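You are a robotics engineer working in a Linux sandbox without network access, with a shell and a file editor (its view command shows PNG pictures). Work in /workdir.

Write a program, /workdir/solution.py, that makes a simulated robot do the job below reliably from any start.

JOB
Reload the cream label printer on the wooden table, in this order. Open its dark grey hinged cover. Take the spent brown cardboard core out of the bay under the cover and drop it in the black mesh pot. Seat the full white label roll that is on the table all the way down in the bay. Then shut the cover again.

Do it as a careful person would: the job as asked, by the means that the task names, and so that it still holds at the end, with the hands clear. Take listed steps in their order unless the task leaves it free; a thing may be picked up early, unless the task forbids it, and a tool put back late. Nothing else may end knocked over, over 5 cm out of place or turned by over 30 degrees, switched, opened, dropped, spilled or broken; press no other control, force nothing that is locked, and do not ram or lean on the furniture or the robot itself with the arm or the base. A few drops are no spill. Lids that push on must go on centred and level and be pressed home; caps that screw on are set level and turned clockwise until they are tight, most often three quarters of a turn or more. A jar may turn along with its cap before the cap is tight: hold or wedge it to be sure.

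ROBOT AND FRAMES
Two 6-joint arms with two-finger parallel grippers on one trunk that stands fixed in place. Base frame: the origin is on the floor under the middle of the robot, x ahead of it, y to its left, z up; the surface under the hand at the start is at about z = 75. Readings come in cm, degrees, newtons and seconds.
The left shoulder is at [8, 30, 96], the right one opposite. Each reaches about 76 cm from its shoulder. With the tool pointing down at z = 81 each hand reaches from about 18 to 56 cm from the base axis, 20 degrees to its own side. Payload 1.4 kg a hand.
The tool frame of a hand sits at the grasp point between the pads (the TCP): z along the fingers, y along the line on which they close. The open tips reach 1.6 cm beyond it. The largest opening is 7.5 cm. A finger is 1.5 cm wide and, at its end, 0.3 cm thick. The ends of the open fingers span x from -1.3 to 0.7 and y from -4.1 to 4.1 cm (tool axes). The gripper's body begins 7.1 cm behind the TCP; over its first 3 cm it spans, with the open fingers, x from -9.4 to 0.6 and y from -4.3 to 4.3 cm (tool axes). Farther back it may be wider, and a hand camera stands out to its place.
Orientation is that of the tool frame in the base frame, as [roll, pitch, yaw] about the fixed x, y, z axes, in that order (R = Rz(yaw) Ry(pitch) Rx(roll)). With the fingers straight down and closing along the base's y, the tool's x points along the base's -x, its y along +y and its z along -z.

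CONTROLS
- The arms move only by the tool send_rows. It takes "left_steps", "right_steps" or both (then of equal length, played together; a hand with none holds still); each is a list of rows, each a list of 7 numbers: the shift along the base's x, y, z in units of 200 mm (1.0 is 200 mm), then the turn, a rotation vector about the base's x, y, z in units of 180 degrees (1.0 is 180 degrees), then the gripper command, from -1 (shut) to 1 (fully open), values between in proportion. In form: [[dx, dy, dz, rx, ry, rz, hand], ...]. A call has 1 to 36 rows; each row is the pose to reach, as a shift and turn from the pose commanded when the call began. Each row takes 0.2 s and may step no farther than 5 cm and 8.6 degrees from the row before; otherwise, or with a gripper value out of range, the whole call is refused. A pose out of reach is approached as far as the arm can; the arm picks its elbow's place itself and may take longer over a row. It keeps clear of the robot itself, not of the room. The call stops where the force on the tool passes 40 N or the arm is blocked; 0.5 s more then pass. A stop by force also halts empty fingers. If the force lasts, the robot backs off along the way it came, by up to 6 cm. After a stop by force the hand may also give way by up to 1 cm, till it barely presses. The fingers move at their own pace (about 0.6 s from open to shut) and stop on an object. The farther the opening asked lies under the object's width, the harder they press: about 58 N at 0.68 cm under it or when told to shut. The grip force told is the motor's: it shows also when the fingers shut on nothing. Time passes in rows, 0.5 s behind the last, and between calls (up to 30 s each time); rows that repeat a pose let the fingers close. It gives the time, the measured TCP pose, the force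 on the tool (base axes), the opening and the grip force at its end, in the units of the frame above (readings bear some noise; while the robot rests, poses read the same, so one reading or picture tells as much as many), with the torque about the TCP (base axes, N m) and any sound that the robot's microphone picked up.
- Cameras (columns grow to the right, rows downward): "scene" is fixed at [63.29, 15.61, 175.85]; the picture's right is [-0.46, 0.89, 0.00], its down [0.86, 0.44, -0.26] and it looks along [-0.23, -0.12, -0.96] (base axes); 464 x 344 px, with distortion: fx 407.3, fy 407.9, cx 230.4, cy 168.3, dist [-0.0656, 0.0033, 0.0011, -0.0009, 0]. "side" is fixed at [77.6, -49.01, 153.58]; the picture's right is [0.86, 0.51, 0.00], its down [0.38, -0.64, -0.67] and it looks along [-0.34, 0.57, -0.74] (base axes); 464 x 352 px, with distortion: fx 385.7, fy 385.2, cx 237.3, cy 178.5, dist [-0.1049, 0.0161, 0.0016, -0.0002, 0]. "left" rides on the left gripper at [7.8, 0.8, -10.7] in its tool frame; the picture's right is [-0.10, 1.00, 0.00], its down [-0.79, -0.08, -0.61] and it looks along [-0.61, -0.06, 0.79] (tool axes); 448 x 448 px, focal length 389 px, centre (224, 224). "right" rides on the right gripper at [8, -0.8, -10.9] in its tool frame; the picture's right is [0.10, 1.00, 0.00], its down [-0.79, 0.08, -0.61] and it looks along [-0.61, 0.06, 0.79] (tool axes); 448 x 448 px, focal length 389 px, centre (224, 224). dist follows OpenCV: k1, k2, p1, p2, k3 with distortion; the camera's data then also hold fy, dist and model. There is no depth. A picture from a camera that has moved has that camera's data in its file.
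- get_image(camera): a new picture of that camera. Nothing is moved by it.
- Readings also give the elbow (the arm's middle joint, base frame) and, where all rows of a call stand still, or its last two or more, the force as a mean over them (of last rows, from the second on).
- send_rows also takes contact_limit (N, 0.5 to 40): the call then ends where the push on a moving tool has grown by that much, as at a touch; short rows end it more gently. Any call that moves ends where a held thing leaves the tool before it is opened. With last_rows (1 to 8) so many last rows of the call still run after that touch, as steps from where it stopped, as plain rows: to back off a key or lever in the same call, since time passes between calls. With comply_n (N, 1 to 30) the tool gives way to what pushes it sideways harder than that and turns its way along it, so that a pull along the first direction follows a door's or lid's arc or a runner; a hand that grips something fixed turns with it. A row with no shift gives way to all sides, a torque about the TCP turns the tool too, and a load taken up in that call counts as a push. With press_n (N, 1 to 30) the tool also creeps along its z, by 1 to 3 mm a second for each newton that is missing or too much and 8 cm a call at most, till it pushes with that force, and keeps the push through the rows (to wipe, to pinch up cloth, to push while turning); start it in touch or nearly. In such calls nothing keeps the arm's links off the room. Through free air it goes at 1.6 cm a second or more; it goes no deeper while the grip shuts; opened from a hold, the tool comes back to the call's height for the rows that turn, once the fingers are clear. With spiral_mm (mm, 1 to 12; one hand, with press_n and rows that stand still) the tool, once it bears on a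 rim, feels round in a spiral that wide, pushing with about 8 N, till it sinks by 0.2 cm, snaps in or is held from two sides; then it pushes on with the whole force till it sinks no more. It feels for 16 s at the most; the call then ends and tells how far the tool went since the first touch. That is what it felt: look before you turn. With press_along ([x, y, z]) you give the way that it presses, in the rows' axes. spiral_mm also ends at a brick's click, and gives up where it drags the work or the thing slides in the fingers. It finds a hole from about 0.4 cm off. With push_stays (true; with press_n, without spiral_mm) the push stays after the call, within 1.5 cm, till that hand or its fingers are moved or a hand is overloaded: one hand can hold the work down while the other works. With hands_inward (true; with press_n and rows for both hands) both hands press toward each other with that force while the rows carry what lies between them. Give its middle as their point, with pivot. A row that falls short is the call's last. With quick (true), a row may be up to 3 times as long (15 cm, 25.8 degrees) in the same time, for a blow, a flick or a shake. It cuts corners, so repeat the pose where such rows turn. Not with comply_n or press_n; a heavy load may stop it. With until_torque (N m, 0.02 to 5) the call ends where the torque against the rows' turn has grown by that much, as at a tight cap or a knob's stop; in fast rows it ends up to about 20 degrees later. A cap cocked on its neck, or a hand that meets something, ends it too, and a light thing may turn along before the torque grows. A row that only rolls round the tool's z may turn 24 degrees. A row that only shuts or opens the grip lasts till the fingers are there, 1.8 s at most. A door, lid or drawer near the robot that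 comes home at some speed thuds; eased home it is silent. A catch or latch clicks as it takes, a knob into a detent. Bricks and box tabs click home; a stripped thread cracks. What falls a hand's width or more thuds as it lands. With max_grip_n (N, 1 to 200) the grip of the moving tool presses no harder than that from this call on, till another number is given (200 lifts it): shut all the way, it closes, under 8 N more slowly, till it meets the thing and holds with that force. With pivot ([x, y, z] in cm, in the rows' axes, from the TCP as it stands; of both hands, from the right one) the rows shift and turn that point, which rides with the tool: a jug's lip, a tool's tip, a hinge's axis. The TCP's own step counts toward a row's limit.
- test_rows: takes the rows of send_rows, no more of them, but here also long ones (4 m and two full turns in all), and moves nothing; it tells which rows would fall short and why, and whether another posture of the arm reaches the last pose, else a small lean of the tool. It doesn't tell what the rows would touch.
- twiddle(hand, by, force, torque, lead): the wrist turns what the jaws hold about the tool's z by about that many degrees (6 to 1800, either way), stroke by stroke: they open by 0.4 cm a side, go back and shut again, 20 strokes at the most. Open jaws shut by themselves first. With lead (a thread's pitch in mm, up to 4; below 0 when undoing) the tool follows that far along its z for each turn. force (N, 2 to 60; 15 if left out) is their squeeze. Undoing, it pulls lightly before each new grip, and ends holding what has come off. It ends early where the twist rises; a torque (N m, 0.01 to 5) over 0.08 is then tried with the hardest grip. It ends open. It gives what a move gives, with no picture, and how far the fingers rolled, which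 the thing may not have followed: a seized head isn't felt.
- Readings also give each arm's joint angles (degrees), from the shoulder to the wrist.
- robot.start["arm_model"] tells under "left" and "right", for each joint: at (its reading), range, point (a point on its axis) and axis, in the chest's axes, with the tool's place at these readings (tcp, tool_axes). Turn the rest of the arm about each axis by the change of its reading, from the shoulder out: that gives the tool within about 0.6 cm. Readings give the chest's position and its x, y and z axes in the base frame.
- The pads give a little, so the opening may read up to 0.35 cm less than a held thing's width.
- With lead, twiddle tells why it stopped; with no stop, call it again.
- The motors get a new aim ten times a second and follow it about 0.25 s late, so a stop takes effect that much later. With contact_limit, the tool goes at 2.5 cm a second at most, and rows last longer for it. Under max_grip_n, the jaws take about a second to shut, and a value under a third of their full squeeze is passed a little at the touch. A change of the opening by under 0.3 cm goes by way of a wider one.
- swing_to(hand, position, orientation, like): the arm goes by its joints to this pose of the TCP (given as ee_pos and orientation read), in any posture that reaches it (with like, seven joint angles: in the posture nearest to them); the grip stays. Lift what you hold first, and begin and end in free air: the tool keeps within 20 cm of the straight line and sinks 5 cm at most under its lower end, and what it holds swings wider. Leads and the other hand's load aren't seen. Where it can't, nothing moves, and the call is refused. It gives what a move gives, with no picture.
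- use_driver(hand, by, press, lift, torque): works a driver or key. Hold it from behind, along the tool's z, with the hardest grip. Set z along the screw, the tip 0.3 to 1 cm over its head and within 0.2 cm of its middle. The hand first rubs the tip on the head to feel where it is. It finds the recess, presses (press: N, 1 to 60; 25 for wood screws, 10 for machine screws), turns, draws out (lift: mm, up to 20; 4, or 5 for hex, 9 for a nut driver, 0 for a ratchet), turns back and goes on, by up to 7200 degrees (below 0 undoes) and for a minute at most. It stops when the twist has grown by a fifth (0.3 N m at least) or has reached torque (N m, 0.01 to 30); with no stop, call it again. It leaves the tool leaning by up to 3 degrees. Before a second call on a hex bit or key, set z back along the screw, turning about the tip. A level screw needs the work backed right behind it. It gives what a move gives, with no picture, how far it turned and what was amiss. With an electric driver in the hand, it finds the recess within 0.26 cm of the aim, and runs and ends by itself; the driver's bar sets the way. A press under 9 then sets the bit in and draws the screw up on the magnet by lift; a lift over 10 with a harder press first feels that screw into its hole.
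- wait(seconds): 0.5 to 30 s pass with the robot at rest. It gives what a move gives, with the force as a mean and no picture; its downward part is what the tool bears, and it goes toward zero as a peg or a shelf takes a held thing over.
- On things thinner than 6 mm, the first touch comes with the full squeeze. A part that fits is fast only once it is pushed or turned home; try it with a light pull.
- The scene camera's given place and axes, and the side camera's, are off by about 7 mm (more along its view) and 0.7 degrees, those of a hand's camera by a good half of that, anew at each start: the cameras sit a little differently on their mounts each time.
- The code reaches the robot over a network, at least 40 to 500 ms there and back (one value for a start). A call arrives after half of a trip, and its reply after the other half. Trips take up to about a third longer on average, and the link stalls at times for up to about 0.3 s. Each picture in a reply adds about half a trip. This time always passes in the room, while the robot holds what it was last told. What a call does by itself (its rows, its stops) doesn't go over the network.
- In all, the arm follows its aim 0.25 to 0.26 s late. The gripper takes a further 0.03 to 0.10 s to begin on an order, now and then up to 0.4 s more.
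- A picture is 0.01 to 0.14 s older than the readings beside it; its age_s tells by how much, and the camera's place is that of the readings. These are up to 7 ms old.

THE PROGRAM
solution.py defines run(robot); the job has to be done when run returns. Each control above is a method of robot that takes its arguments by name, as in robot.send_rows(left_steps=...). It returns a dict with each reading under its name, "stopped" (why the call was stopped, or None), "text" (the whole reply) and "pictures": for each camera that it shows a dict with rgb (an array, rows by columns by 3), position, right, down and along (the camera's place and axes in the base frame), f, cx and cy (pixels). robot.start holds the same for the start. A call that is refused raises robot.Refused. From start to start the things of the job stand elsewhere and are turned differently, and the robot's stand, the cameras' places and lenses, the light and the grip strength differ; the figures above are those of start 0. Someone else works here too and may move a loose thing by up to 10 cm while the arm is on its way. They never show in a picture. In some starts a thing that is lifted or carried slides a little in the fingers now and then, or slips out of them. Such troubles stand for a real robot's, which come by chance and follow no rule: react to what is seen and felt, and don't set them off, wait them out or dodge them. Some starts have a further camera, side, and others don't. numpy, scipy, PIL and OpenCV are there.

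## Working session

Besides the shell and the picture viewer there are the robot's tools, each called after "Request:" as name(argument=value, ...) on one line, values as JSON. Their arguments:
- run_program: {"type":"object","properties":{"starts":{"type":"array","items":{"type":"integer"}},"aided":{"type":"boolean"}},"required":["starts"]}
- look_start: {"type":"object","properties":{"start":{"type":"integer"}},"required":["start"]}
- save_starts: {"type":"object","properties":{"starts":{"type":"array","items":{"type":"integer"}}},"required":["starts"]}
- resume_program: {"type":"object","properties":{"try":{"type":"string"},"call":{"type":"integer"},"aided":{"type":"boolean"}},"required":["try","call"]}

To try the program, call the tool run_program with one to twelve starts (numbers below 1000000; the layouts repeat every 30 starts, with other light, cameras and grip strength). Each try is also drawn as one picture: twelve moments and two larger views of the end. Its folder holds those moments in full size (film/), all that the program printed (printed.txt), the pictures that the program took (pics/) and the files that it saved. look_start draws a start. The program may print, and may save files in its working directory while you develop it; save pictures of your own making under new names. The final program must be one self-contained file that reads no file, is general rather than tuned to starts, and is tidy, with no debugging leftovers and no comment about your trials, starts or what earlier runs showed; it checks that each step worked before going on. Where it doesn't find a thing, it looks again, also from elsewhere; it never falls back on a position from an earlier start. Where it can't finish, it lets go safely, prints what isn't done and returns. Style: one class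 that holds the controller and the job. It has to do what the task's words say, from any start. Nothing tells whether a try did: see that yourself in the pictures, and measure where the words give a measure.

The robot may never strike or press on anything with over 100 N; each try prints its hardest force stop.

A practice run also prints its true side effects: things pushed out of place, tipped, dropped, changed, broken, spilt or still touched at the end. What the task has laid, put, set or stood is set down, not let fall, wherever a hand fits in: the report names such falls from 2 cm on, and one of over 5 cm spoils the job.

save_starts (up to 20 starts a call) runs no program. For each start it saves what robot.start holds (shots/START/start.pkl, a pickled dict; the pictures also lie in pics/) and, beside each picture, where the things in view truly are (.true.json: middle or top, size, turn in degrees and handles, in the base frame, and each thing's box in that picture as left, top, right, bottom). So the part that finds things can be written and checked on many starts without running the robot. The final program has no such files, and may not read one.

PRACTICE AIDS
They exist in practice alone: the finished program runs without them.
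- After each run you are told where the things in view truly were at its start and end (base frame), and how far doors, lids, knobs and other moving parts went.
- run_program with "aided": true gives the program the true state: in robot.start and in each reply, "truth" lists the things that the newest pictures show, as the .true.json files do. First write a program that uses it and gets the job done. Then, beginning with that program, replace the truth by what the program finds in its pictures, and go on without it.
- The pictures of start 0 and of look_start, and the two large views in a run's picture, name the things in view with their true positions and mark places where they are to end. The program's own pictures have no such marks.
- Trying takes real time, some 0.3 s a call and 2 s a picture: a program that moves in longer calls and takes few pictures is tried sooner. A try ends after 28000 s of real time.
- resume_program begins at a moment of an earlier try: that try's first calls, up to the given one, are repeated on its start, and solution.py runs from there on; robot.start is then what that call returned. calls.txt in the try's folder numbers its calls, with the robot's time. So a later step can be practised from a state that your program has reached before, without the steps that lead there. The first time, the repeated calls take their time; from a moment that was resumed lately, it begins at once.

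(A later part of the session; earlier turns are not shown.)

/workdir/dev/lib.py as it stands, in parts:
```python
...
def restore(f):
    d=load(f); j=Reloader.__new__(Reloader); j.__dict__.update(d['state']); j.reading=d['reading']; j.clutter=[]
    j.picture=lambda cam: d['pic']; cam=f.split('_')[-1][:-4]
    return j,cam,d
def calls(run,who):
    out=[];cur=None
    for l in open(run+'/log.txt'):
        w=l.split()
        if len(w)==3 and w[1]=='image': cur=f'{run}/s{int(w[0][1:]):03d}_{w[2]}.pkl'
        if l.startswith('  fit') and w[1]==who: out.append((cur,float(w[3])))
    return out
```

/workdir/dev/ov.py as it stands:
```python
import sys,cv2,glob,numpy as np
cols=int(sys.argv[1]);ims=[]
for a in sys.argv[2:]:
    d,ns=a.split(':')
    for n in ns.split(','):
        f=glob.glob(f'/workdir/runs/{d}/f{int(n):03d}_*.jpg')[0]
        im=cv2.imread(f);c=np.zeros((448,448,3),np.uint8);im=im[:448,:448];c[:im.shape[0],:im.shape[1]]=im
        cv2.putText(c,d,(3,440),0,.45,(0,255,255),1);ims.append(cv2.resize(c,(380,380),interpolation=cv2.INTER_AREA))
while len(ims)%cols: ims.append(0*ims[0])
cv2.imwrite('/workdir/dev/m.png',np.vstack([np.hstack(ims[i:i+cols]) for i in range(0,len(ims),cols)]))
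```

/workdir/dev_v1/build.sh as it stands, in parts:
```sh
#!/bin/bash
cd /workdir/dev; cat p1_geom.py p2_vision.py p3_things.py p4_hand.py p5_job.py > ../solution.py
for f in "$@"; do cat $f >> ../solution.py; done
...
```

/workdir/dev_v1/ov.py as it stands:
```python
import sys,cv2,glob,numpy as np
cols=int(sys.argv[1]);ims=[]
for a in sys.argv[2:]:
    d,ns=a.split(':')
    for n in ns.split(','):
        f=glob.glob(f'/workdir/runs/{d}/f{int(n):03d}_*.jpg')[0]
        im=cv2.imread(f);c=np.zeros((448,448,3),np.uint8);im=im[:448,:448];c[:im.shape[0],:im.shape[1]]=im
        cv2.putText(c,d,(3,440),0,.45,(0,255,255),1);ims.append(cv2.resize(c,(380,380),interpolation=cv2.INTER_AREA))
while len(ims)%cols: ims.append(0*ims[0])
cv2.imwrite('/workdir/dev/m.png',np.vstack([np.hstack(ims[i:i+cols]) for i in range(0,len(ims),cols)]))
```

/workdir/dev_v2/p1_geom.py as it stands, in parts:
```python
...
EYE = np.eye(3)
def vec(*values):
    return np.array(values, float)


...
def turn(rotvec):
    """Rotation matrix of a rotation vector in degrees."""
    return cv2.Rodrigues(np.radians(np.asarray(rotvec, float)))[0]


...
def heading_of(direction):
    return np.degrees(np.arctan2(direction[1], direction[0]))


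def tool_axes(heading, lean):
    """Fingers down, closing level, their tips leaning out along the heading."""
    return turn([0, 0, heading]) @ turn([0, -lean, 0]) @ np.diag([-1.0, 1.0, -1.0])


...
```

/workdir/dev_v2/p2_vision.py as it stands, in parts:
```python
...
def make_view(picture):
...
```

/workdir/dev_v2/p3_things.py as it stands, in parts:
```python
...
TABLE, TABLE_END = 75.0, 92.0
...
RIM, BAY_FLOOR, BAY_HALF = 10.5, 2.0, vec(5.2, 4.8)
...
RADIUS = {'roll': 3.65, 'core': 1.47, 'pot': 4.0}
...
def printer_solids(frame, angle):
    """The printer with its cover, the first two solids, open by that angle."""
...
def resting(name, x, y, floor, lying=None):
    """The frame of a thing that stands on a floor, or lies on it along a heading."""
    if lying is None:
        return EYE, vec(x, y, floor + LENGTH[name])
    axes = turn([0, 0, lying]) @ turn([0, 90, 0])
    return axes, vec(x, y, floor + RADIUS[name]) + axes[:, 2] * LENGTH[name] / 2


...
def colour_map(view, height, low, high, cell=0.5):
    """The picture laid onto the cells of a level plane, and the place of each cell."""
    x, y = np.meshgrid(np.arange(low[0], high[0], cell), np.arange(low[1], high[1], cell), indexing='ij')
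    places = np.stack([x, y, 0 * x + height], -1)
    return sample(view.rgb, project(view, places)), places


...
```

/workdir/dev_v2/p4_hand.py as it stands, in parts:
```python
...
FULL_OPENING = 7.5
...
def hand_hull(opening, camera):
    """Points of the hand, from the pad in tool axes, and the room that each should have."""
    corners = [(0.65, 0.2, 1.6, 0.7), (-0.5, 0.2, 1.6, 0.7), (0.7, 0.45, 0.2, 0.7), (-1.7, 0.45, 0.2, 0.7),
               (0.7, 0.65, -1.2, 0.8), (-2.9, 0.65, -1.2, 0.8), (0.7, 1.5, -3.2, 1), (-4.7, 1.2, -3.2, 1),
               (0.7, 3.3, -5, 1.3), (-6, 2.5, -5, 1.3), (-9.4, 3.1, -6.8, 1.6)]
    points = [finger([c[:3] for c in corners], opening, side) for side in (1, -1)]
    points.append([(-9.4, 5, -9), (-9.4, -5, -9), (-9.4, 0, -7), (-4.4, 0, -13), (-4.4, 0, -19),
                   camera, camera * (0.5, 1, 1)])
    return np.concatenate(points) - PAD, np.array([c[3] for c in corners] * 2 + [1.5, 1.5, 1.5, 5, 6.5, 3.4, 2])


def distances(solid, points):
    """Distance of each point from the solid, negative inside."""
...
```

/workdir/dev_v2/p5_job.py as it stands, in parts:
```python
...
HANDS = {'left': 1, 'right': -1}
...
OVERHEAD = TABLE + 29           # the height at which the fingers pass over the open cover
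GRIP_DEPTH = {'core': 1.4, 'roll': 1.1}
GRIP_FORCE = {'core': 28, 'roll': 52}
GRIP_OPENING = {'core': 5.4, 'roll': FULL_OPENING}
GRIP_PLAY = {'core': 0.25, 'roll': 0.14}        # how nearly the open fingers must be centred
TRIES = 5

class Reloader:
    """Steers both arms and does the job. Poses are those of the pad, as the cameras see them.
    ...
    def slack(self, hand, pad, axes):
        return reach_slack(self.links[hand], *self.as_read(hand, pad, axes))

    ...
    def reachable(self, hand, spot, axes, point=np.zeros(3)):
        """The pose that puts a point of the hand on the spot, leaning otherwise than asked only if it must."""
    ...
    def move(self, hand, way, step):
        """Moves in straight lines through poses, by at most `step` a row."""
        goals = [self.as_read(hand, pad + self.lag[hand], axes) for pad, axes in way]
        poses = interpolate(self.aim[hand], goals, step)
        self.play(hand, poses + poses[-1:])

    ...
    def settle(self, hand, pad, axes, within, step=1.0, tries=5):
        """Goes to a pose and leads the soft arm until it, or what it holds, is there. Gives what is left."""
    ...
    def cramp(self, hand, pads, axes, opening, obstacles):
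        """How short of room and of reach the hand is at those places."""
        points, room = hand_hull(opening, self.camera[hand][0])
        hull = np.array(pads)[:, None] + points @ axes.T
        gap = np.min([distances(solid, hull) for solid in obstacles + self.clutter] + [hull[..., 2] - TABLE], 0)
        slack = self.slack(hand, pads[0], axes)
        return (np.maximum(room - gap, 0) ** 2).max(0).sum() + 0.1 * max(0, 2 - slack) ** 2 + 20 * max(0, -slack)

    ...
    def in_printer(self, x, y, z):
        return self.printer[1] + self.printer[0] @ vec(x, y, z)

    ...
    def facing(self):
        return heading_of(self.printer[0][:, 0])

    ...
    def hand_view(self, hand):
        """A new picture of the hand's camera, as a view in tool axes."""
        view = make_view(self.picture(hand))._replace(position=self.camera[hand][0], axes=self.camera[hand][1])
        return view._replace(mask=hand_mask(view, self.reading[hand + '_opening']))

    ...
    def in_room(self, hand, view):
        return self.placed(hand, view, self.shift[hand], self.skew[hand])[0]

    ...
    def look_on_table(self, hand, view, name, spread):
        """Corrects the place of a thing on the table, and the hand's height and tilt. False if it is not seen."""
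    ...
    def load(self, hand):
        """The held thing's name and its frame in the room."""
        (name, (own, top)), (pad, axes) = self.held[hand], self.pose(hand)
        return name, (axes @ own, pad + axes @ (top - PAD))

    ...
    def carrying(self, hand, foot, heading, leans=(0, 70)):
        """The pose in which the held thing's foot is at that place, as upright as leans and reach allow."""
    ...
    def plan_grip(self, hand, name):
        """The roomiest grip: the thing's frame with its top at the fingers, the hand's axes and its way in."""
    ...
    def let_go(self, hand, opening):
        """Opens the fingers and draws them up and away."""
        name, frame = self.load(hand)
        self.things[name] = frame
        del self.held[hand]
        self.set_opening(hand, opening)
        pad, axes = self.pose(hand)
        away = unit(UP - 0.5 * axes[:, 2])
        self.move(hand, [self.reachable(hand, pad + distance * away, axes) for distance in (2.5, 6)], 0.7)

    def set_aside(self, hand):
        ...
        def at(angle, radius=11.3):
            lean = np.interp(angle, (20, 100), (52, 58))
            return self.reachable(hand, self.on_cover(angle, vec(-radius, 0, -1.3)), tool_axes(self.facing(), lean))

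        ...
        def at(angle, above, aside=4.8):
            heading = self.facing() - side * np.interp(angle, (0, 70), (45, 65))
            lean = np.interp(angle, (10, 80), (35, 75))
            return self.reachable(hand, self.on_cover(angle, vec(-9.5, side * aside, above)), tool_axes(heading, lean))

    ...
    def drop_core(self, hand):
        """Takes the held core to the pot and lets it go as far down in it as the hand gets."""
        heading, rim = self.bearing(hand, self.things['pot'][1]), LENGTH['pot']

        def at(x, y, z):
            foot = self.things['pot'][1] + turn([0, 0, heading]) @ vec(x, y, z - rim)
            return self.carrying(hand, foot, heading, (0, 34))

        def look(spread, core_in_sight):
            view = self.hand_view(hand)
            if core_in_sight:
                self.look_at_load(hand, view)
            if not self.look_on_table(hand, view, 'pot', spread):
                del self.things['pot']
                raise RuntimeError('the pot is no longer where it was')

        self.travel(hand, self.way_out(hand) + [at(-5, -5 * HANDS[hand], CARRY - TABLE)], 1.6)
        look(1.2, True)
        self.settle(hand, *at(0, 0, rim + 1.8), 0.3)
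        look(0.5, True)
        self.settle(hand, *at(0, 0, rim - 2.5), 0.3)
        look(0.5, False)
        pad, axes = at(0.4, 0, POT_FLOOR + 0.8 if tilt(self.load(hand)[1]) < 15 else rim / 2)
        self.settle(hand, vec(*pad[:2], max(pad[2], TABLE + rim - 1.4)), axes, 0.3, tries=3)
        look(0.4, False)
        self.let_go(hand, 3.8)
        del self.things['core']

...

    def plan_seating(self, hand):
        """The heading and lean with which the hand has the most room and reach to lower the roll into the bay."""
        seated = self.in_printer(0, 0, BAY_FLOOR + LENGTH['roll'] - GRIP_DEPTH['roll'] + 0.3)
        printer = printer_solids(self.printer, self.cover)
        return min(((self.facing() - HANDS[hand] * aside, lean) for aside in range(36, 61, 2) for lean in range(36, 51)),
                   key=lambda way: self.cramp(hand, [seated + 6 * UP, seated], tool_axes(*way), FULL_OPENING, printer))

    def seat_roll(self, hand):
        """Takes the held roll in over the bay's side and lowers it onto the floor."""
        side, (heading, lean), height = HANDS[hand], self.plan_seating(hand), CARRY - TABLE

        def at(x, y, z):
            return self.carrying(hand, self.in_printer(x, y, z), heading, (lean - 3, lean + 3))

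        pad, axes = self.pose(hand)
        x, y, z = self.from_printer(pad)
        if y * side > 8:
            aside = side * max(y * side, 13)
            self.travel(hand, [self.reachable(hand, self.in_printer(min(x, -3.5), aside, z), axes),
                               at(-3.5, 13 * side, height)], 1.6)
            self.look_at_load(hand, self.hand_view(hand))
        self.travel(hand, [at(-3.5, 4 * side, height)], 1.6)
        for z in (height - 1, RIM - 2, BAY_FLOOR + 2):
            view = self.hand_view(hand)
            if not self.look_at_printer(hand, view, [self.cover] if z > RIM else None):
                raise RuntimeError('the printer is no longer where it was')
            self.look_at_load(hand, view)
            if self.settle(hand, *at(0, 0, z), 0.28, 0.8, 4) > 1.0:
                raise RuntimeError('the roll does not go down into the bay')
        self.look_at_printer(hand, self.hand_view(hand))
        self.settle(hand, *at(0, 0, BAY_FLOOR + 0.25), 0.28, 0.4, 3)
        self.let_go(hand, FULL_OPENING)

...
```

View /workdir/dev/m.png

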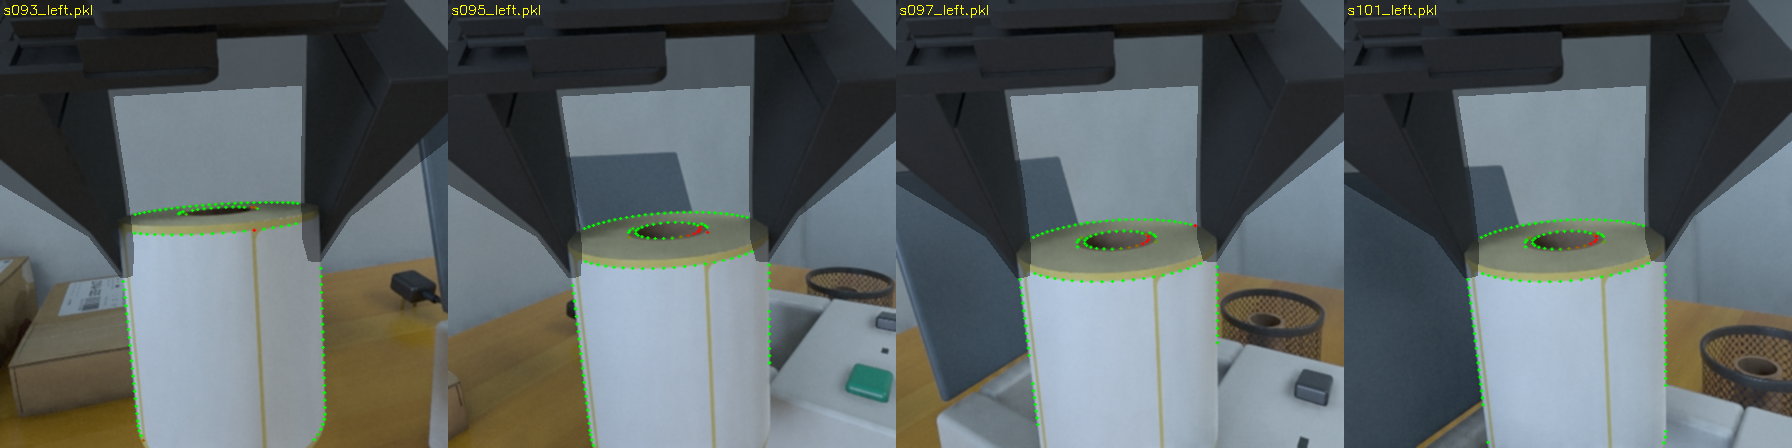

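```bash
cd /workdir/dev; python3 - <<'E'
s=open('p4_hand.py').read()
s=s.replace("""(0.7, 0.65, -1.2, 0.8), (-2.9, 0.65, -1.2, 0.8), (0.7, 1.5, -3.2, 1), (-4.7, 1.2, -3.2, 1),
               (0.7, 3.3, -5, 1.3),""","""(0.7, 0.65, -1.2, 0.8), (-2.9, 0.65, -1.2, 0.8), (0.7, 1.05, -2.2, 0.8), (0.7, 1.5, -3.2, 1),
               (-4.7, 1.2, -3.2, 1), (0.7, 3.3, -5, 1.3),""")
open('p4_hand.py','w').write(s)
s=open('p5_job.py').read()
s=s.replace("GRIP_DEPTH = {'core': 1.4, 'roll': 1.1}","GRIP_DEPTH = {'core': 1.7, 'roll': 1.7}")
s=s.replace("GRIP_OPENING = {'core': 5.4,","GRIP_OPENING = {'core': 4.8,")
s=s.replace("TRIES = 5","DIP = 1.35                      # how far the pad may go under the rim of the pot or, round the roll, of the bay\nTRIES = 5")
s=s.replace("TABLE + rim - 1.4)","TABLE + rim - DIP)")
a=s.index("    def plan_seating("); b=s.index("    def seat_roll(")
s=s[:a]+'''    def plan_seating(self, hand):
        """The heading and lean with which the hand has the most room and reach to lower the roll into the bay."""
        pads, printer = [self.in_printer(0, 0, RIM + z) for z in (5, -DIP)], printer_solids(self.printer, self.cover)
        ways = [(self.facing() - HANDS[hand] * aside, lean) for aside in range(36, 61, 2) for lean in range(40, 51)]
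        return min(ways, key=lambda way: self.cramp(hand, pads, tool_axes(*way), FULL_OPENING, printer))

'''+s[b:]
s=s.replace("""            return self.carrying(hand, self.in_printer(x, y, z), heading, (lean - 3, lean + 3))
""","""            pad, axes = self.carrying(hand, self.in_printer(x, y, z), heading, (lean - 3, lean + 2))
            return vec(*pad[:2], max(pad[2], TABLE + RIM - DIP)), axes
""")
s=s.replace("for z in (height - 1, RIM - 2, BAY_FLOOR + 2):","for z in (height - 1, RIM - 2, BAY_FLOOR + 2.6):")
s=s.replace("self.settle(hand, *at(0, 0, BAY_FLOOR + 0.25), 0.28, 0.4, 3)","self.settle(hand, *at(0.15, -0.15 * side, BAY_FLOOR), 0.28, 0.4, 3)")
s=s.replace("""        self.move(hand, [self.reachable(hand, pad + distance * away, axes) for distance in (2.5, 6)], 0.7)
""","""        self.move(hand, [self.reachable(hand, pad + distance * away, axes @ turn([0, -0.7 * distance, 0]))
                         for distance in (2.5, 6)], 0.7)
""")
open('p5_job.py','w').write(s)
E
cat > t16.py <<'E'
exec(open('lib.py').read())
st=load('/workdir/shots/0/start.pkl')
class R: start=st
for x in (48.2,53.2,58.2):
  for y in (-2,3,8):
    j=Reloader(R); j.printer=(EYE,vec(x,y,75)); j.cover=101; j.camera={'left':(vec(7.8,.8,-10.7),),'right':(vec(8,-.8,-10.9),)}
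    j.things['core']=resting('core',x,y,77); fr,ax,_=j.plan_grip('right','core')
    def gap(h,pad,ax,o):
        p,r=hand_hull(o,j.camera[h][0]); D=np.min([distances(s,pad+p@ax.T) for s in printer_solids(j.printer,101)],0); k=(D-r).argmin(); return f'{D[k]:.1f}/{r[k]}:{k}'
    h,l=j.plan_seating('left')
    print(x,y,'core',round(heading_of(-ax[:,0])),round(np.degrees(np.arccos(-ax[2,2]))),gap('right',vec(x,y,85-1.7),ax,4.8),round(j.slack('right',vec(x,y,83.3),ax),1),'seat',h,l,gap('left',vec(x,y,85.5-DIP),tool_axes(h,l),7.5),round(j.slack('left',vec(x,y,90.5),tool_axes(h,l)),1))
E
python3 t16.py; cd ../runs; for d in 013_* 014_*; do echo $d $(grep -A3 "image scene" $d/log.txt | grep search_table | awk '$4>.8' | sed 's/.* x \[//; s/\].*//' | awk '{printf "(%s %s) ", $1,$2}'); done
```

```text
48.2 -2 core 19 28 0.9/1.0:19 6.0 seat -48.0 40 0.4/0.8:6 6.7
48.2 3 core 18 28 0.9/1.0:19 3.0 seat -48.0 40 0.4/0.8:6 9.1
48.2 8 core 32 32 0.7/1.0:19 1.9 seat -48.0 40 0.4/0.8:6 11.0
53.2 -2 core 16 28 0.9/1.0:19 1.9 seat -48.0 40 0.4/0.8:6 2.8
53.2 3 core 35 32 0.7/1.0:19 1.3 seat -48.0 40 0.4/0.8:6 5.0
53.2 8 core 44 36 0.5/1.0:19 0.0 seat -48.0 40 0.4/0.8:6 6.7
58.2 -2 core 38 34 0.6/1.0:19 0.4 seat -48.0 44 0.2/0.8:6 0.4
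58.2 3 core 47 40 0.3/1.0:19 0.2 seat -46.0 40 0.4/0.8:6 0.9
58.2 8 core 46 46 -0.1/1.0:19 0.0 seat -48.0 40 0.4/0.8:6 2.3
013_start1219 (50.35 -24.6) (50.19 -24.34)
013_start123442 (54.54 -18.42) (53.59 21.73)
013_start318 (48.77 -14.) (48.57 -13.8) (62.87 24.86)
013_start4520 (48.95 -29.25) (48.87 -28.61) (49.73 19.48)
013_start555023 (58.6 -18.52) (58.24 -18.31) (47.5 18.35)
013_start77781 (50.28 -20.44) (50.05 -20.44) (48.77 12.22)
014_start123442 (54.54 -18.44) (53.59 21.73)
014_start1978 (54.84 -27.66) (54.48 -27.2) (43.69 14.53)
014_start3055 (44.27 -10.82) (42.1 17.88)
014_start48027 (54.94 -18.51) (55.3 -18.21) (45.51 28.48)
014_start555023 (58.62 -18.52) (58.24 -18.3) (47.5 18.35)
014_start60024 (48.04 -24.27) (47.86 -23.99) (39.63 29.52)
014_start710006 (44.36 -11.52) (44.23 -11.4) (44.51 -11.63) (55.38 29.86)
014_start9010 (53.26 -16.41) (52.78 -16.14) (62.67 19.24)
```

```bash
cd /workdir/dev; python3 - <<'E'
import json
for i in range(30):
    T={}
    for c in ('scene','side','left','right'):
        try: T.update({t['name']:t for t in json.load(open(f'/workdir/shots/{i}/pics/000_{c}.true.json'))['things']})
        except Exception as e: pass
    print(i,T['label printer lid']['centre'][:2],'roll',T.get('label roll',{}).get('centre',[0,0])[:2],'pot',T.get('pen pot',{}).get('centre',[0,0])[:2],end=' | ' if i%2==0 else '\n')
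E
grep -B2 -A12 "fit028" ../runs/013_start1219/log.txt | cut -c1-120; python3 ov.py 3 013_start1219:28,29,35
```

```text
0 [53.1, 3.0] roll [58.2, 28.6] pot [41.7, -26.8] | 1 [53.1, 8.0] roll [41.2, 36.8] pot [58.0, -11.6]
2 [53.1, 3.0] roll [57.4, 24.1] pot [44.3, -11.7] | 3 [53.1, 3.0] roll [40.5, 23.1] pot [53.3, -22.6]
4 [48.1, 3.0] roll [38.8, 28.8] pot [45.0, -15.5] | 5 [58.1, 3.0] roll [45.6, 17.6] pot [49.7, -28.8]
6 [53.1, 3.0] roll [41.2, 25.5] pot [43.4, -16.8] | 7 [58.1, 3.0] roll [59.7, 19.6] pot [54.9, -16.9]
8 [53.1, -2.0] roll [47.2, 14.5] pot [51.1, -20.9] | 9 [48.1, 3.0] roll [46.9, 17.5] pot [45.2, -31.3]
10 [58.1, -2.0] roll [62.8, 18.3] pot [53.3, -17.4] | 11 [53.1, -2.0] roll [45.9, 13.1] pot [43.4, -35.2]
12 [53.1, -2.0] roll [53.1, 14.5] pot [51.5, -26.1] | 13 [48.1, 8.0] roll [39.6, 29.3] pot [36.5, -15.1]
14 [48.1, -2.0] roll [48.8, 18.2] pot [47.7, -24.0] | 15 [48.1, 8.0] roll [49.9, 27.1] pot [44.4, -11.9]
16 [48.1, 3.0] roll [51.3, 25.5] pot [43.6, -31.5] | 17 [53.1, 8.0] roll [42.0, 27.2] pot [49.1, -22.7]
18 [58.1, 3.0] roll [62.1, 24.7] pot [47.4, -14.0] | 19 [53.1, -2.0] roll [49.2, 19.1] pot [51.7, -23.8]
20 [53.1, 3.0] roll [50.7, 18.8] pot [49.7, -30.0] | 21 [48.1, -2.0] roll [50.0, 12.7] pot [51.3, -20.1]
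22 [58.1, -2.0] roll [53.8, 21.6] pot [55.0, -18.8] | 23 [58.1, 3.0] roll [46.9, 18.9] pot [57.9, -17.9]
24 [48.1, 8.0] roll [38.9, 30.0] pot [46.7, -23.7] | 25 [53.1, 3.0] roll [43.1, 17.7] pot [45.3, -11.0]
26 [53.1, 8.0] roll [54.8, 29.0] pot [43.3, -12.3] | 27 [53.1, 8.0] roll [46.7, 29.7] pot [56.2, -17.7]
28 [53.1, -2.0] roll [43.1, 13.9] pot [53.6, -28.3] | 29 [58.1, -2.0] roll [45.2, 15.5] pot [47.8, -29.4]
c75 t114.8 l park/travel n4 [25.15, 47.16, 100.68] [-178.8, 21.0, -137.0] F [-0.5, -0.8, -2.0] o 7.49 0.1 q4 109.9 lag [
c76 image scene
  fit028 search_table seen 0.43 n 73 cov 0.51 x [47.77 18.63  6.5   0.1 ] dx [ 0.17 -0.17  6.5   0.1 ]
  fit029 search_table seen 0.47 n 74 cov 0.63 x [47.66 18.36  3.27  0.09] dx [ 0.06 -0.04  3.27  0.09]
  fit030 search_table seen 0.43 n 76 cov 0.69 x [47.72 18.1  -1.17  0.08] dx [ 0.12  0.1  -1.17  0.08]
  fit031 search_table seen 0.43 n 76 cov 0.70 x [47.89 17.88 -0.76  0.04] dx [ 0.29  0.28 -0.76  0.04]
  fit032 search_table seen 0.47 n 73 cov 0.64 x [48.17 17.92 -5.93  0.11] dx [-0.23 -0.08 -5.93  0.11]
  fit033 search_table seen 0.43 n 78 cov 0.33 x [47.87 18.92 14.75  0.07] dx [ 0.27 -0.28 14.75  0.07]
  fit034 search_table seen 0.43 n 57 cov 0.44 x [48.09 18.38 -6.77  0.08] dx [-0.31  0.38 -6.77  0.08]
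c77 image side
  fit035 search_table seen 0.97 n 66 cov 0.97 x [47.88 18.39  0.   -0.05] dx [-0.12 -0.01  0.   -0.05]
  fit036 search_table seen 0.79 n 62 cov 0.76 x [47.01 20.48  0.    1.51] dx [ 1.41 -3.12  0.    1.51]
c78 t123.0 l take/set_opening n2 [25.16, 47.17, 100.7] [-178.8, 21.0, -137.0] F [-1.0, -1.1, -0.9] o 7.49 0.1 q4 109.8 l
c79 t127.2 l take/travel n18 [44.71, 20.3, 89.86] [179.8, 41.8, 164.4] F [0.1, 0.2, 2.7] o 7.49 0.1 q4 125.0 lag [0. 0. 
c80 image left
```

View /workdir/dev/m.png

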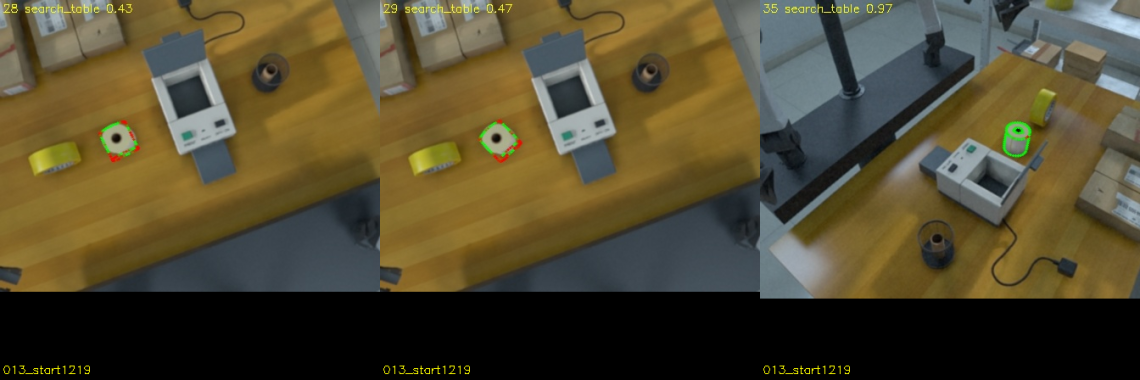

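```bash
cd /workdir/dev; cat > t17.py <<'E'
exec(open('lib.py').read())
R=[]
for i in range(30):
    st=load(f'/workdir/shots/{i}/start.pkl')
    for cam in ('scene','side'):
        if cam not in st['pictures']: continue
        T={t['name']:t for t in json.load(open(f'/workdir/shots/{i}/pics/000_{cam}.true.json'))['things']}
        if 'label roll' not in T: continue
        v=make_view(st['pictures'][cam]); l,t,r,b=T['label roll']['box']; c=v.rgb[t:b,l:r].reshape(-1,3); c=c[c.sum(1)>np.percentile(c.sum(1),65)]
        q=c[:,2]/c[:,0]; R.append((np.percentile(q,15),np.median(q),np.percentile(q,85)))
R=np.array(R); print(len(R),np.sort(R[:,0])[:12],np.sort(R[:,2])[-5:])
for run in sorted(glob.glob('../runs/01[34]_*')):
    f=[a for a,b in calls(run,'look_on_table') if 'right' in a][4]
    j,cam,d=restore(f); view=j.hand_view(cam); j.look_on_table(cam,view,'pot',.8)
    top, reach = j.things['pot'][1], RADIUS['pot'] - 0.6
    colours, places = colour_map(j.in_room(cam, view), top[2], top - reach, top + reach, 0.1)
    ins=(np.linalg.norm(places - top, axis=-1) < reach); q=colours[...,2]/(colours[...,0]+1e-6)
    out=[]
    for lo in (.3,.36,.42,.5):
        m=cv2.morphologyEx((ins&(q>lo)&(q<.9)).astype(np.uint8), cv2.MORPH_OPEN, np.ones((7, 7))); out.append(m.mean())
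    w=view.rgb[view.mask>0]; print(run[8:],np.array(out),'card',np.percentile(q[m>0],[10,50,90]) if m.any() else None,'wood',np.median(w[:,2]/(w[:,0]+1)).round(2),'mesh',np.percentile(q[ins],15).round(2))
E
python3 t17.py
```

```text
60 [0.63 0.69 0.69 0.72 0.72 0.73 0.74 0.75 0.76 0.76 0.76 0.77] [1.18 1.18 1.18 1.27 1.28]
013_start1219 [0.29 0.18 0.17 0.16] card [0.54 0.58 0.65] wood 0.25 mesh 0.27
013_start123442 [0.21 0.18 0.16 0.11] card [0.55 0.65 0.75] wood 0.32 mesh 0.27
013_start318 [0.32 0.26 0.18 0.15] card [0.54 0.64 0.7 ] wood 0.3 mesh 0.25
013_start4520 [0.49 0.48 0.43 0.  ] card None wood 0.48 mesh 0.49
013_start555023 [0.24 0.2  0.18 0.15] card [0.52 0.63 0.72] wood 0.32 mesh 0.27
013_start77781 [0.2  0.19 0.18 0.12] card [0.53 0.65 0.73] wood 0.29 mesh 0.24
014_start123442 [0.21 0.2  0.17 0.15] card [0.54 0.64 0.74] wood 0.35 mesh 0.26
014_start1978 [0.25 0.2  0.19 0.18] card [0.62 0.73 0.82] wood 0.31 mesh 0.3
014_start3055 [0.4  0.22 0.2  0.19] card [0.55 0.63 0.73] wood 0.48 mesh 0.3
014_start48027 [0.34 0.21 0.18 0.16] card [0.54 0.67 0.76] wood 0.32 mesh 0.28
014_start555023 [0.18 0.16 0.15 0.12] card [0.54 0.66 0.73] wood 0.36 mesh 0.27
014_start60024 [0.25 0.21 0.21 0.19] card [0.61 0.69 0.79] wood 0.29 mesh 0.29
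014_start710006 [0.25 0.19 0.18 0.12] card [0.54 0.63 0.71] wood 0.28 mesh 0.23
014_start9010 [0.4  0.25 0.18 0.17] card [0.58 0.65 0.79] wood 0.44 mesh 0.32
```

```bash
cd /workdir/dev; ls; wc -l p*.py; cat build.sh; cat p1_geom.py p2_vision.py
```

```text
D2.pkl
__pycache__
base.py
build.sh
dbg.py
joint.py
kin.py
lib.py
m.png
mont.py
ov.py
p1_geom.py
p2_vision.py
p3_things.py
p4_hand.py
p5_job.py
reg.py
scenes0.png
scenes1.png
scenes2.png
summ.py
summ2.py
t1.py
t10.py
t11.py
t12.py
t13.py
t14.py
t15.py
t16.py
t17.py
t2.py
t3.pkl
t3.py
t4.py
t5.py
t6.py
t7.py
t8.py
t9.py
vis.py
   54 p1_geom.py
  242 p2_vision.py
  160 p3_things.py
   99 p4_hand.py
  782 p5_job.py
 1337 total
#!/bin/bash
cd /workdir/dev; cat p1_geom.py p2_vision.py p3_things.py p4_hand.py p5_job.py > ../solution.py
for f in "$@"; do cat $f >> ../solution.py; done
python3 -c "import ast;ast.parse(open('/workdir/solution.py').read())"
"""Reloads the label printer: cover open, core into the pot, new roll in, cover shut.

Lengths are in cm and angles in degrees unless a name says otherwise. Things are found by
fitting simple solids to the edges in a picture. In a hand camera the same fit also tells
how far the hand is truly turned from its reading, and that is allowed for in every move.
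"""
from collections import namedtuple

import cv2
import numpy as np
from scipy.spatial.transform import Rotation

# ---------------------------------------------------------------- geometry

UP = np.array([0.0, 0.0, 1.0])
EYE = np.eye(3)


def vec(*values):
    return np.array(values, float)


def unit(v):
    return v / np.maximum(np.linalg.norm(v, axis=-1, keepdims=True), 1e-9)


def turn(rotvec):
    """Rotation matrix of a rotation vector in degrees."""
    return cv2.Rodrigues(np.radians(np.asarray(rotvec, float)))[0]


def turn_of(matrix):
    """Rotation vector in degrees of a rotation matrix."""
    return Rotation.from_matrix(matrix).as_rotvec(degrees=True)


def heading_of(direction):
    return np.degrees(np.arctan2(direction[1], direction[0]))


def tool_axes(heading, lean):
    """Fingers down, closing level, their tips leaning out along the heading."""
    return turn([0, 0, heading]) @ turn([0, -lean, 0]) @ np.diag([-1.0, 1.0, -1.0])


def interpolate(start, goals, step):
    """Poses on straight lines from the start through the goals, no more than `step` apart."""
    poses = []
    for (a, a_axes), (b, b_axes) in zip([start, *goals], goals):
        swing = turn_of(b_axes @ a_axes.T)
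        count = int(max(np.linalg.norm(b - a) / step, np.linalg.norm(swing) / min(7.0, 4 * step))) + 1
        poses += [(a + (b - a) * k / count, turn(swing * k / count) @ a_axes) for k in range(1, count + 1)]
    return poses


# ---------------------------------------------------------------- edge fitting

# A box, or a cylinder about its z, with half sizes. Only solids that are `traced` give edges.
Solid = namedtuple('Solid', 'round axes centre half bevel colour traced')
View = namedtuple('View', 'rgb position axes lens mask')
Edges = namedtuple('Edges', 'owner local normal contrast')

HUE_GAIN = 2.0
COLOURS = {'wood': (135, 95, 25), 'cream': (132, 148, 175), 'shade': (72, 84, 100), 'grey': (45, 58, 75),
           'black': (25, 25, 30), 'green': (15, 105, 80), 'white': (150, 160, 185), 'pale': (138, 148, 124),
           'card': (110, 88, 70), 'hollow': (50, 38, 30), 'wall': (105, 120, 145)}


def box(frame, low, high, colour, bevel=0.0, traced=True):
    axes, origin = frame
    low, high = np.array(low, float), np.array(high, float)
    return Solid(False, axes, origin + axes @ (low + high) / 2, (high - low) / 2, bevel, colour, traced)


def cylinder(frame, radius, low, high, colour, traced=True):
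    axes, origin = frame
    return Solid(True, axes, origin + axes[:, 2] * (low + high) / 2,
                 vec(radius, radius, (high - low) / 2), 0.0, colour, traced)


def make_view(picture):
    lens = (picture['f'], picture.get('fy', picture['f']), picture['cx'], picture['cy'],
            picture.get('dist', np.zeros(5)))
    axes = np.array([picture['right'], picture['down'], picture['along']], float)
    rgb = cv2.GaussianBlur(picture['rgb'].astype(np.float32), (0, 0), 0.7)
    return View(rgb, np.array(picture['position'], float), Rotation.from_matrix(axes).as_matrix(),
                lens, np.ones(rgb.shape[:2], np.float32))


def project(view, points):
    fx, fy, cx, cy, (k1, k2, p1, p2, k3) = view.lens
    seen = (points - view.position) @ view.axes.T
    x, y = np.moveaxis(np.clip(seen[..., :2] / np.maximum(seen[..., 2:], 0.1), -1.2, 1.2), -1, 0)
    r = x * x + y * y
    gain = 1 + r * (k1 + r * (k2 + r * k3))
    return np.stack([fx * (x * gain + 2 * p1 * x * y + p2 * (r + 2 * x * x)) + cx,
                     fy * (y * gain + p1 * (r + 2 * y * y) + 2 * p2 * x * y) + cy], -1)


def sample(image, pixels):
    """Image values at pixel positions of any shape; zero outside the image."""
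    flat = pixels.reshape(-1, 2).astype(np.float32)
    grid = np.concatenate([flat, np.zeros((-len(flat) % 256 + 256, 2), np.float32)]).reshape(-1, 256, 2)
    values = cv2.remap(image, grid, None, cv2.INTER_LINEAR)
    return values.reshape(-1, *image.shape[2:])[:len(flat)].reshape(pixels.shape[:-1] + image.shape[2:])


def ray_depths(solid, origin, rays):
    """How far each ray goes until it meets the solid; infinite where it misses."""
    start = solid.axes.T @ (origin - solid.centre)
    rays = rays @ solid.axes + 1e-9
    half = solid.half - 0.3 * solid.bevel
    a, b = (-half - start) / rays, (half - start) / rays
    enter, leave = np.minimum(a, b).max(1), np.maximum(a, b).min(1)
    if solid.round:
        square = (rays[:, :2] ** 2).sum(1)
        middle = -(rays[:, :2] @ start[:2]) / square
        spread = middle ** 2 - (start[:2] @ start[:2] - half[0] ** 2) / square
        root = np.sqrt(np.maximum(spread, 0))
        enter = np.maximum(enter, middle - root)
        leave = np.where(spread > 0, np.minimum(leave, middle + root), -np.inf)
    return np.where((enter < leave) & (enter > 0), enter, np.inf)


def outline(solid, eye, spacing):
    """Points on the solid's outline as seen from the eye, and their outward directions (own axes)."""
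    eye = solid.axes.T @ (eye - solid.centre)
    points, tangents, outward = [], [], []

    def along(half):
        count = max(2, int(2 * half / spacing))
        return (np.arange(count) + 0.5) / count * 2 * half - half

    if solid.round:
        radius, _, height = solid.half
        angles = along(np.pi * radius) / radius
        ring = np.stack([np.cos(angles), np.sin(angles), 0 * angles], 1)
        for end in (-1, 1):
            rim = ring[(ring @ eye > radius) != (end * eye[2] > height)]
            points.append(rim * radius + end * height * UP)
            tangents.append(np.cross(UP, rim))
            outward.append(rim + end * UP)
        if height > spacing and np.hypot(*eye[:2]) > radius:
            for side in (-1, 1):
                angle = np.arctan2(eye[1], eye[0]) + side * np.arccos(radius / np.hypot(*eye[:2]))
                out = vec(np.cos(angle), np.sin(angle), 0)
                points.append(out * radius + along(height)[:, None] * UP)
                tangents.append(0 * points[-1] + UP)
                outward.append(0 * points[-1] + out)
    else:
        inner = solid.half - solid.bevel
        for k, i, j in ((0, 1, 2), (1, 2, 0), (2, 0, 1)):
            for si, sj in ((1, 1), (1, -1), (-1, 1), (-1, -1)):
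                if (si * eye[i] > solid.half[i]) != (sj * eye[j] > solid.half[j]) and inner[k] > spacing / 3:
                    out = si * EYE[i] + sj * EYE[j]
                    points.append(out * inner + along(inner[k])[:, None] * EYE[k])
                    tangents.append(0 * points[-1] + EYE[k])
                    outward.append(0 * points[-1] + out)
    points, tangents, outward = (np.concatenate(part + [np.zeros((0, 3))]) for part in (points, tangents, outward))
    normal = unit(np.cross(points - eye, tangents))
    normal *= np.sign((normal * outward).sum(1))[:, None]
    return points + solid.bevel * normal, normal


def place(solids, owner, local):
    axes = np.array([s.axes for s in solids])[owner]
    return np.einsum('nij,nj->ni', axes, local) + np.array([s.centre for s in solids])[owner]


def find_edges(view, solids):
    """The outline points that the view should show, each with the change of colour across it."""
    pixel = np.array([np.linalg.norm(s.centre - view.position) / view.lens[0] for s in solids])
    parts = [(k, *outline(s, view.position, max(0.3, 3 * pixel[k]))) for k, s in enumerate(solids) if s.traced]
    owner = np.concatenate([np.full(len(points), k) for k, points, _ in parts])
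    local, normal = (np.concatenate([part[i] for part in parts]) for i in (1, 2))
    step = normal * (0.1 + pixel[owner])[:, None]
    inside, outside = (place(solids, owner, local + sign * step) for sign in (-1, 1))
    rays = unit(np.concatenate([inside, outside]) - view.position)
    on_table = (rays[:, 2] < 0) & (view.position[0] + rays[:, 0] * (TABLE - view.position[2]) / rays[:, 2] < TABLE_END)
    depths = np.array([ray_depths(s, view.position, rays) for s in solids]
                      + [np.where(on_table, 1e3, np.inf), np.full(len(rays), 2e3)])
    near, far = np.split(depths.argmin(0), 2)
    shades = np.log(np.array([COLOURS[s.colour] for s in solids] + [COLOURS['wood'], COLOURS['wall']]) + 15.0)
    contrast = shades[far] - shades[near]
    a, b = project(view, inside), project(view, outside)
    keep = ((near == owner) & (np.linalg.norm(contrast, axis=1) > 0.25) & (sample(view.mask, a) > 0.99)
            & (sample(view.mask, b) > 0.99)
            & (np.split(depths.min(0), 2)[1] > np.linalg.norm(outside - view.position, axis=1) - 0.6))
    return Edges(owner[keep], local[keep], unit(b - a)[keep], contrast[keep])


def likeness(change, contrast):
    """How much of a change of colour goes the way of the contrast, less where it also goes otherwise."""
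    match = (change * unit(contrast)).sum(-1)
    return match * np.abs(match) / (np.linalg.norm(change, axis=-1) + 1e-6)


def hue_of(shades):
    return shades - shades.mean(-1, keepdims=True)


def edge_profiles(view, edges, pixels, reach):
    """How much like its edge the picture looks at each pixel step across each outline point."""
    offsets = np.arange(-reach - 3, reach + 4)
    spots = pixels[:, None] + offsets[None, :, None] * edges.normal[:, None]
    colour, known = sample(view.rgb, spots), sample(view.mask, spots) > 0.99
    change = (colour[:, 4:-2] - colour[:, 2:-4]) / ((colour[:, 6:] + colour[:, :-6]) / 2 + 15)
    contrast = edges.contrast[:, None]
    tinted = np.linalg.norm(hue_of(contrast), axis=-1) > 0.2        # shade may swap light and dark, but not hues
    match = np.maximum(likeness(change, contrast), HUE_GAIN * likeness(hue_of(change), hue_of(contrast)) * tinted)
    return offsets[3:-3], np.maximum(match, 0) * known[:, 6:] * known[:, :-6]


def edge_support(view, solids):
    """For each outline point, its solid and how well the picture bears it out, from 0 to 1."""
    edges = find_edges(view, solids)
    if not len(edges.owner):
        return edges.owner, np.zeros(0)
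    _, match = edge_profiles(view, edges, project(view, place(solids, edges.owner, edges.local)), 5)
    best = match[:, 4:7].max(1)
    return edges.owner, np.clip(best / 0.15, 0, 1) * (best / (match.max(1) + 1e-6)) ** 2


def refine(scene, x, prior, spread, widths):
    """Moves the parameters x of scene(x) -> (view, solids) until the outlines lie on the edges."""
    x = np.array(x, float)
    for width in widths:
        view, solids = scene(x)
        edges = find_edges(view, solids)
        if len(edges.owner) < 8:
            break
        pixels = project(view, place(solids, edges.owner, edges.local))
        slopes = []
        for nudge in np.eye(len(x)) * 0.02:
            other, nudged = scene(x + nudge)
            slopes.append(((project(other, place(nudged, edges.owner, edges.local)) - pixels) * edges.normal).sum(1) / 0.02)
        slopes = np.array(slopes).T
        offsets, match = edge_profiles(view, edges, pixels, int(3 * width) + 2)
        match = match ** 3 / (match ** 2 + 0.2 ** 2) * match / (match.max(1, keepdims=True) + 0.05)
        step = np.zeros(len(x))
        for _ in range(6):
            pull = match * np.exp(-0.5 * ((offsets - (slopes @ step)[:, None]) / width) ** 2)
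            total = pull.sum(1) + 1e-9
            weight = total / (total + 0.1) / (4 + width ** 2)
            step = np.linalg.solve(slopes.T @ (slopes * weight[:, None]) + np.diag(spread ** -2.0),
                                   slopes.T @ (weight * (pull @ offsets) / total) + (prior - x) / spread ** 2)
        x += step
    return x


def blurred_match(view, shade, edges, pixels, gap):
    """How well a blurred log picture bears out the edges at those pixels, and where it can tell."""
    across = edges.normal * gap
    known = sample(view.mask, pixels + 2 * across) * sample(view.mask, pixels - 2 * across) > 0.99
    change = sample(shade, pixels + across) - sample(shade, pixels - across)
    match = (change * unit(edges.contrast)).sum(-1)
    return np.tanh(match / 0.4) * np.abs(match) / (np.linalg.norm(change, axis=-1) + 1e-6) * known, known


def best_guesses(scene, prior, spread, count):
    """Parameters drawn round the prior whose outlines lie best on the picture's blurred edges."""
    view, solids = scene(prior)
    edges = find_edges(view, solids)
    if len(edges.owner) < 8:
        return []
    edges = Edges(*(part[::1 + len(edges.owner) // 120] for part in edges))
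    pixels = project(view, place(solids, edges.owner, edges.local))
    slopes = []
    for nudge in np.diag(spread) * 0.1:
        other, nudged = scene(prior + nudge)
        slopes.append((project(other, place(nudged, edges.owner, edges.local)) - pixels) * 10)
    draws = np.random.default_rng(0).normal(size=(4000, len(prior)))
    shifts = np.einsum('dk,knc->dnc', draws, np.array(slopes))
    blur = np.clip(shifts.std() / 8, 1.5, 6)
    shade = cv2.GaussianBlur(np.log(view.rgb + 15), (0, 0), blur)
    score = blurred_match(view, shade, edges, pixels + shifts, blur)[0].mean(1) - 0.01 * (draws ** 2).sum(1)
    guesses = []
    for _ in range(count):
        k = score.argmax()
        guesses.append(prior + draws[k] * spread)
        score[np.abs(shifts.mean(1) - shifts[k].mean(0)).max(1) < 2 * blur] = -np.inf
    return guesses


def fit(scene, prior, spread):
    """The best fitting parameters near the prior, and the share of the outline that is seen there."""
    prior, spread = np.array(prior, float), np.array(spread, float)
    results = []
    for guess in [prior] + best_guesses(scene, prior, spread, 3):
        x = refine(scene, guess, prior, spread, (8, 5, 3, 2))
        support = edge_support(*scene(x))[1]
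        results.append((support.sum() / (len(support) + 20) - 0.005 * (((x - prior) / spread) ** 2).sum(), x))
    x = refine(scene, max(results, key=lambda result: result[0])[1], prior, spread, (2, 1.5, 1.5))
    support = edge_support(*scene(x))[1]
    return x, support.sum() / max(len(support), 25)
```

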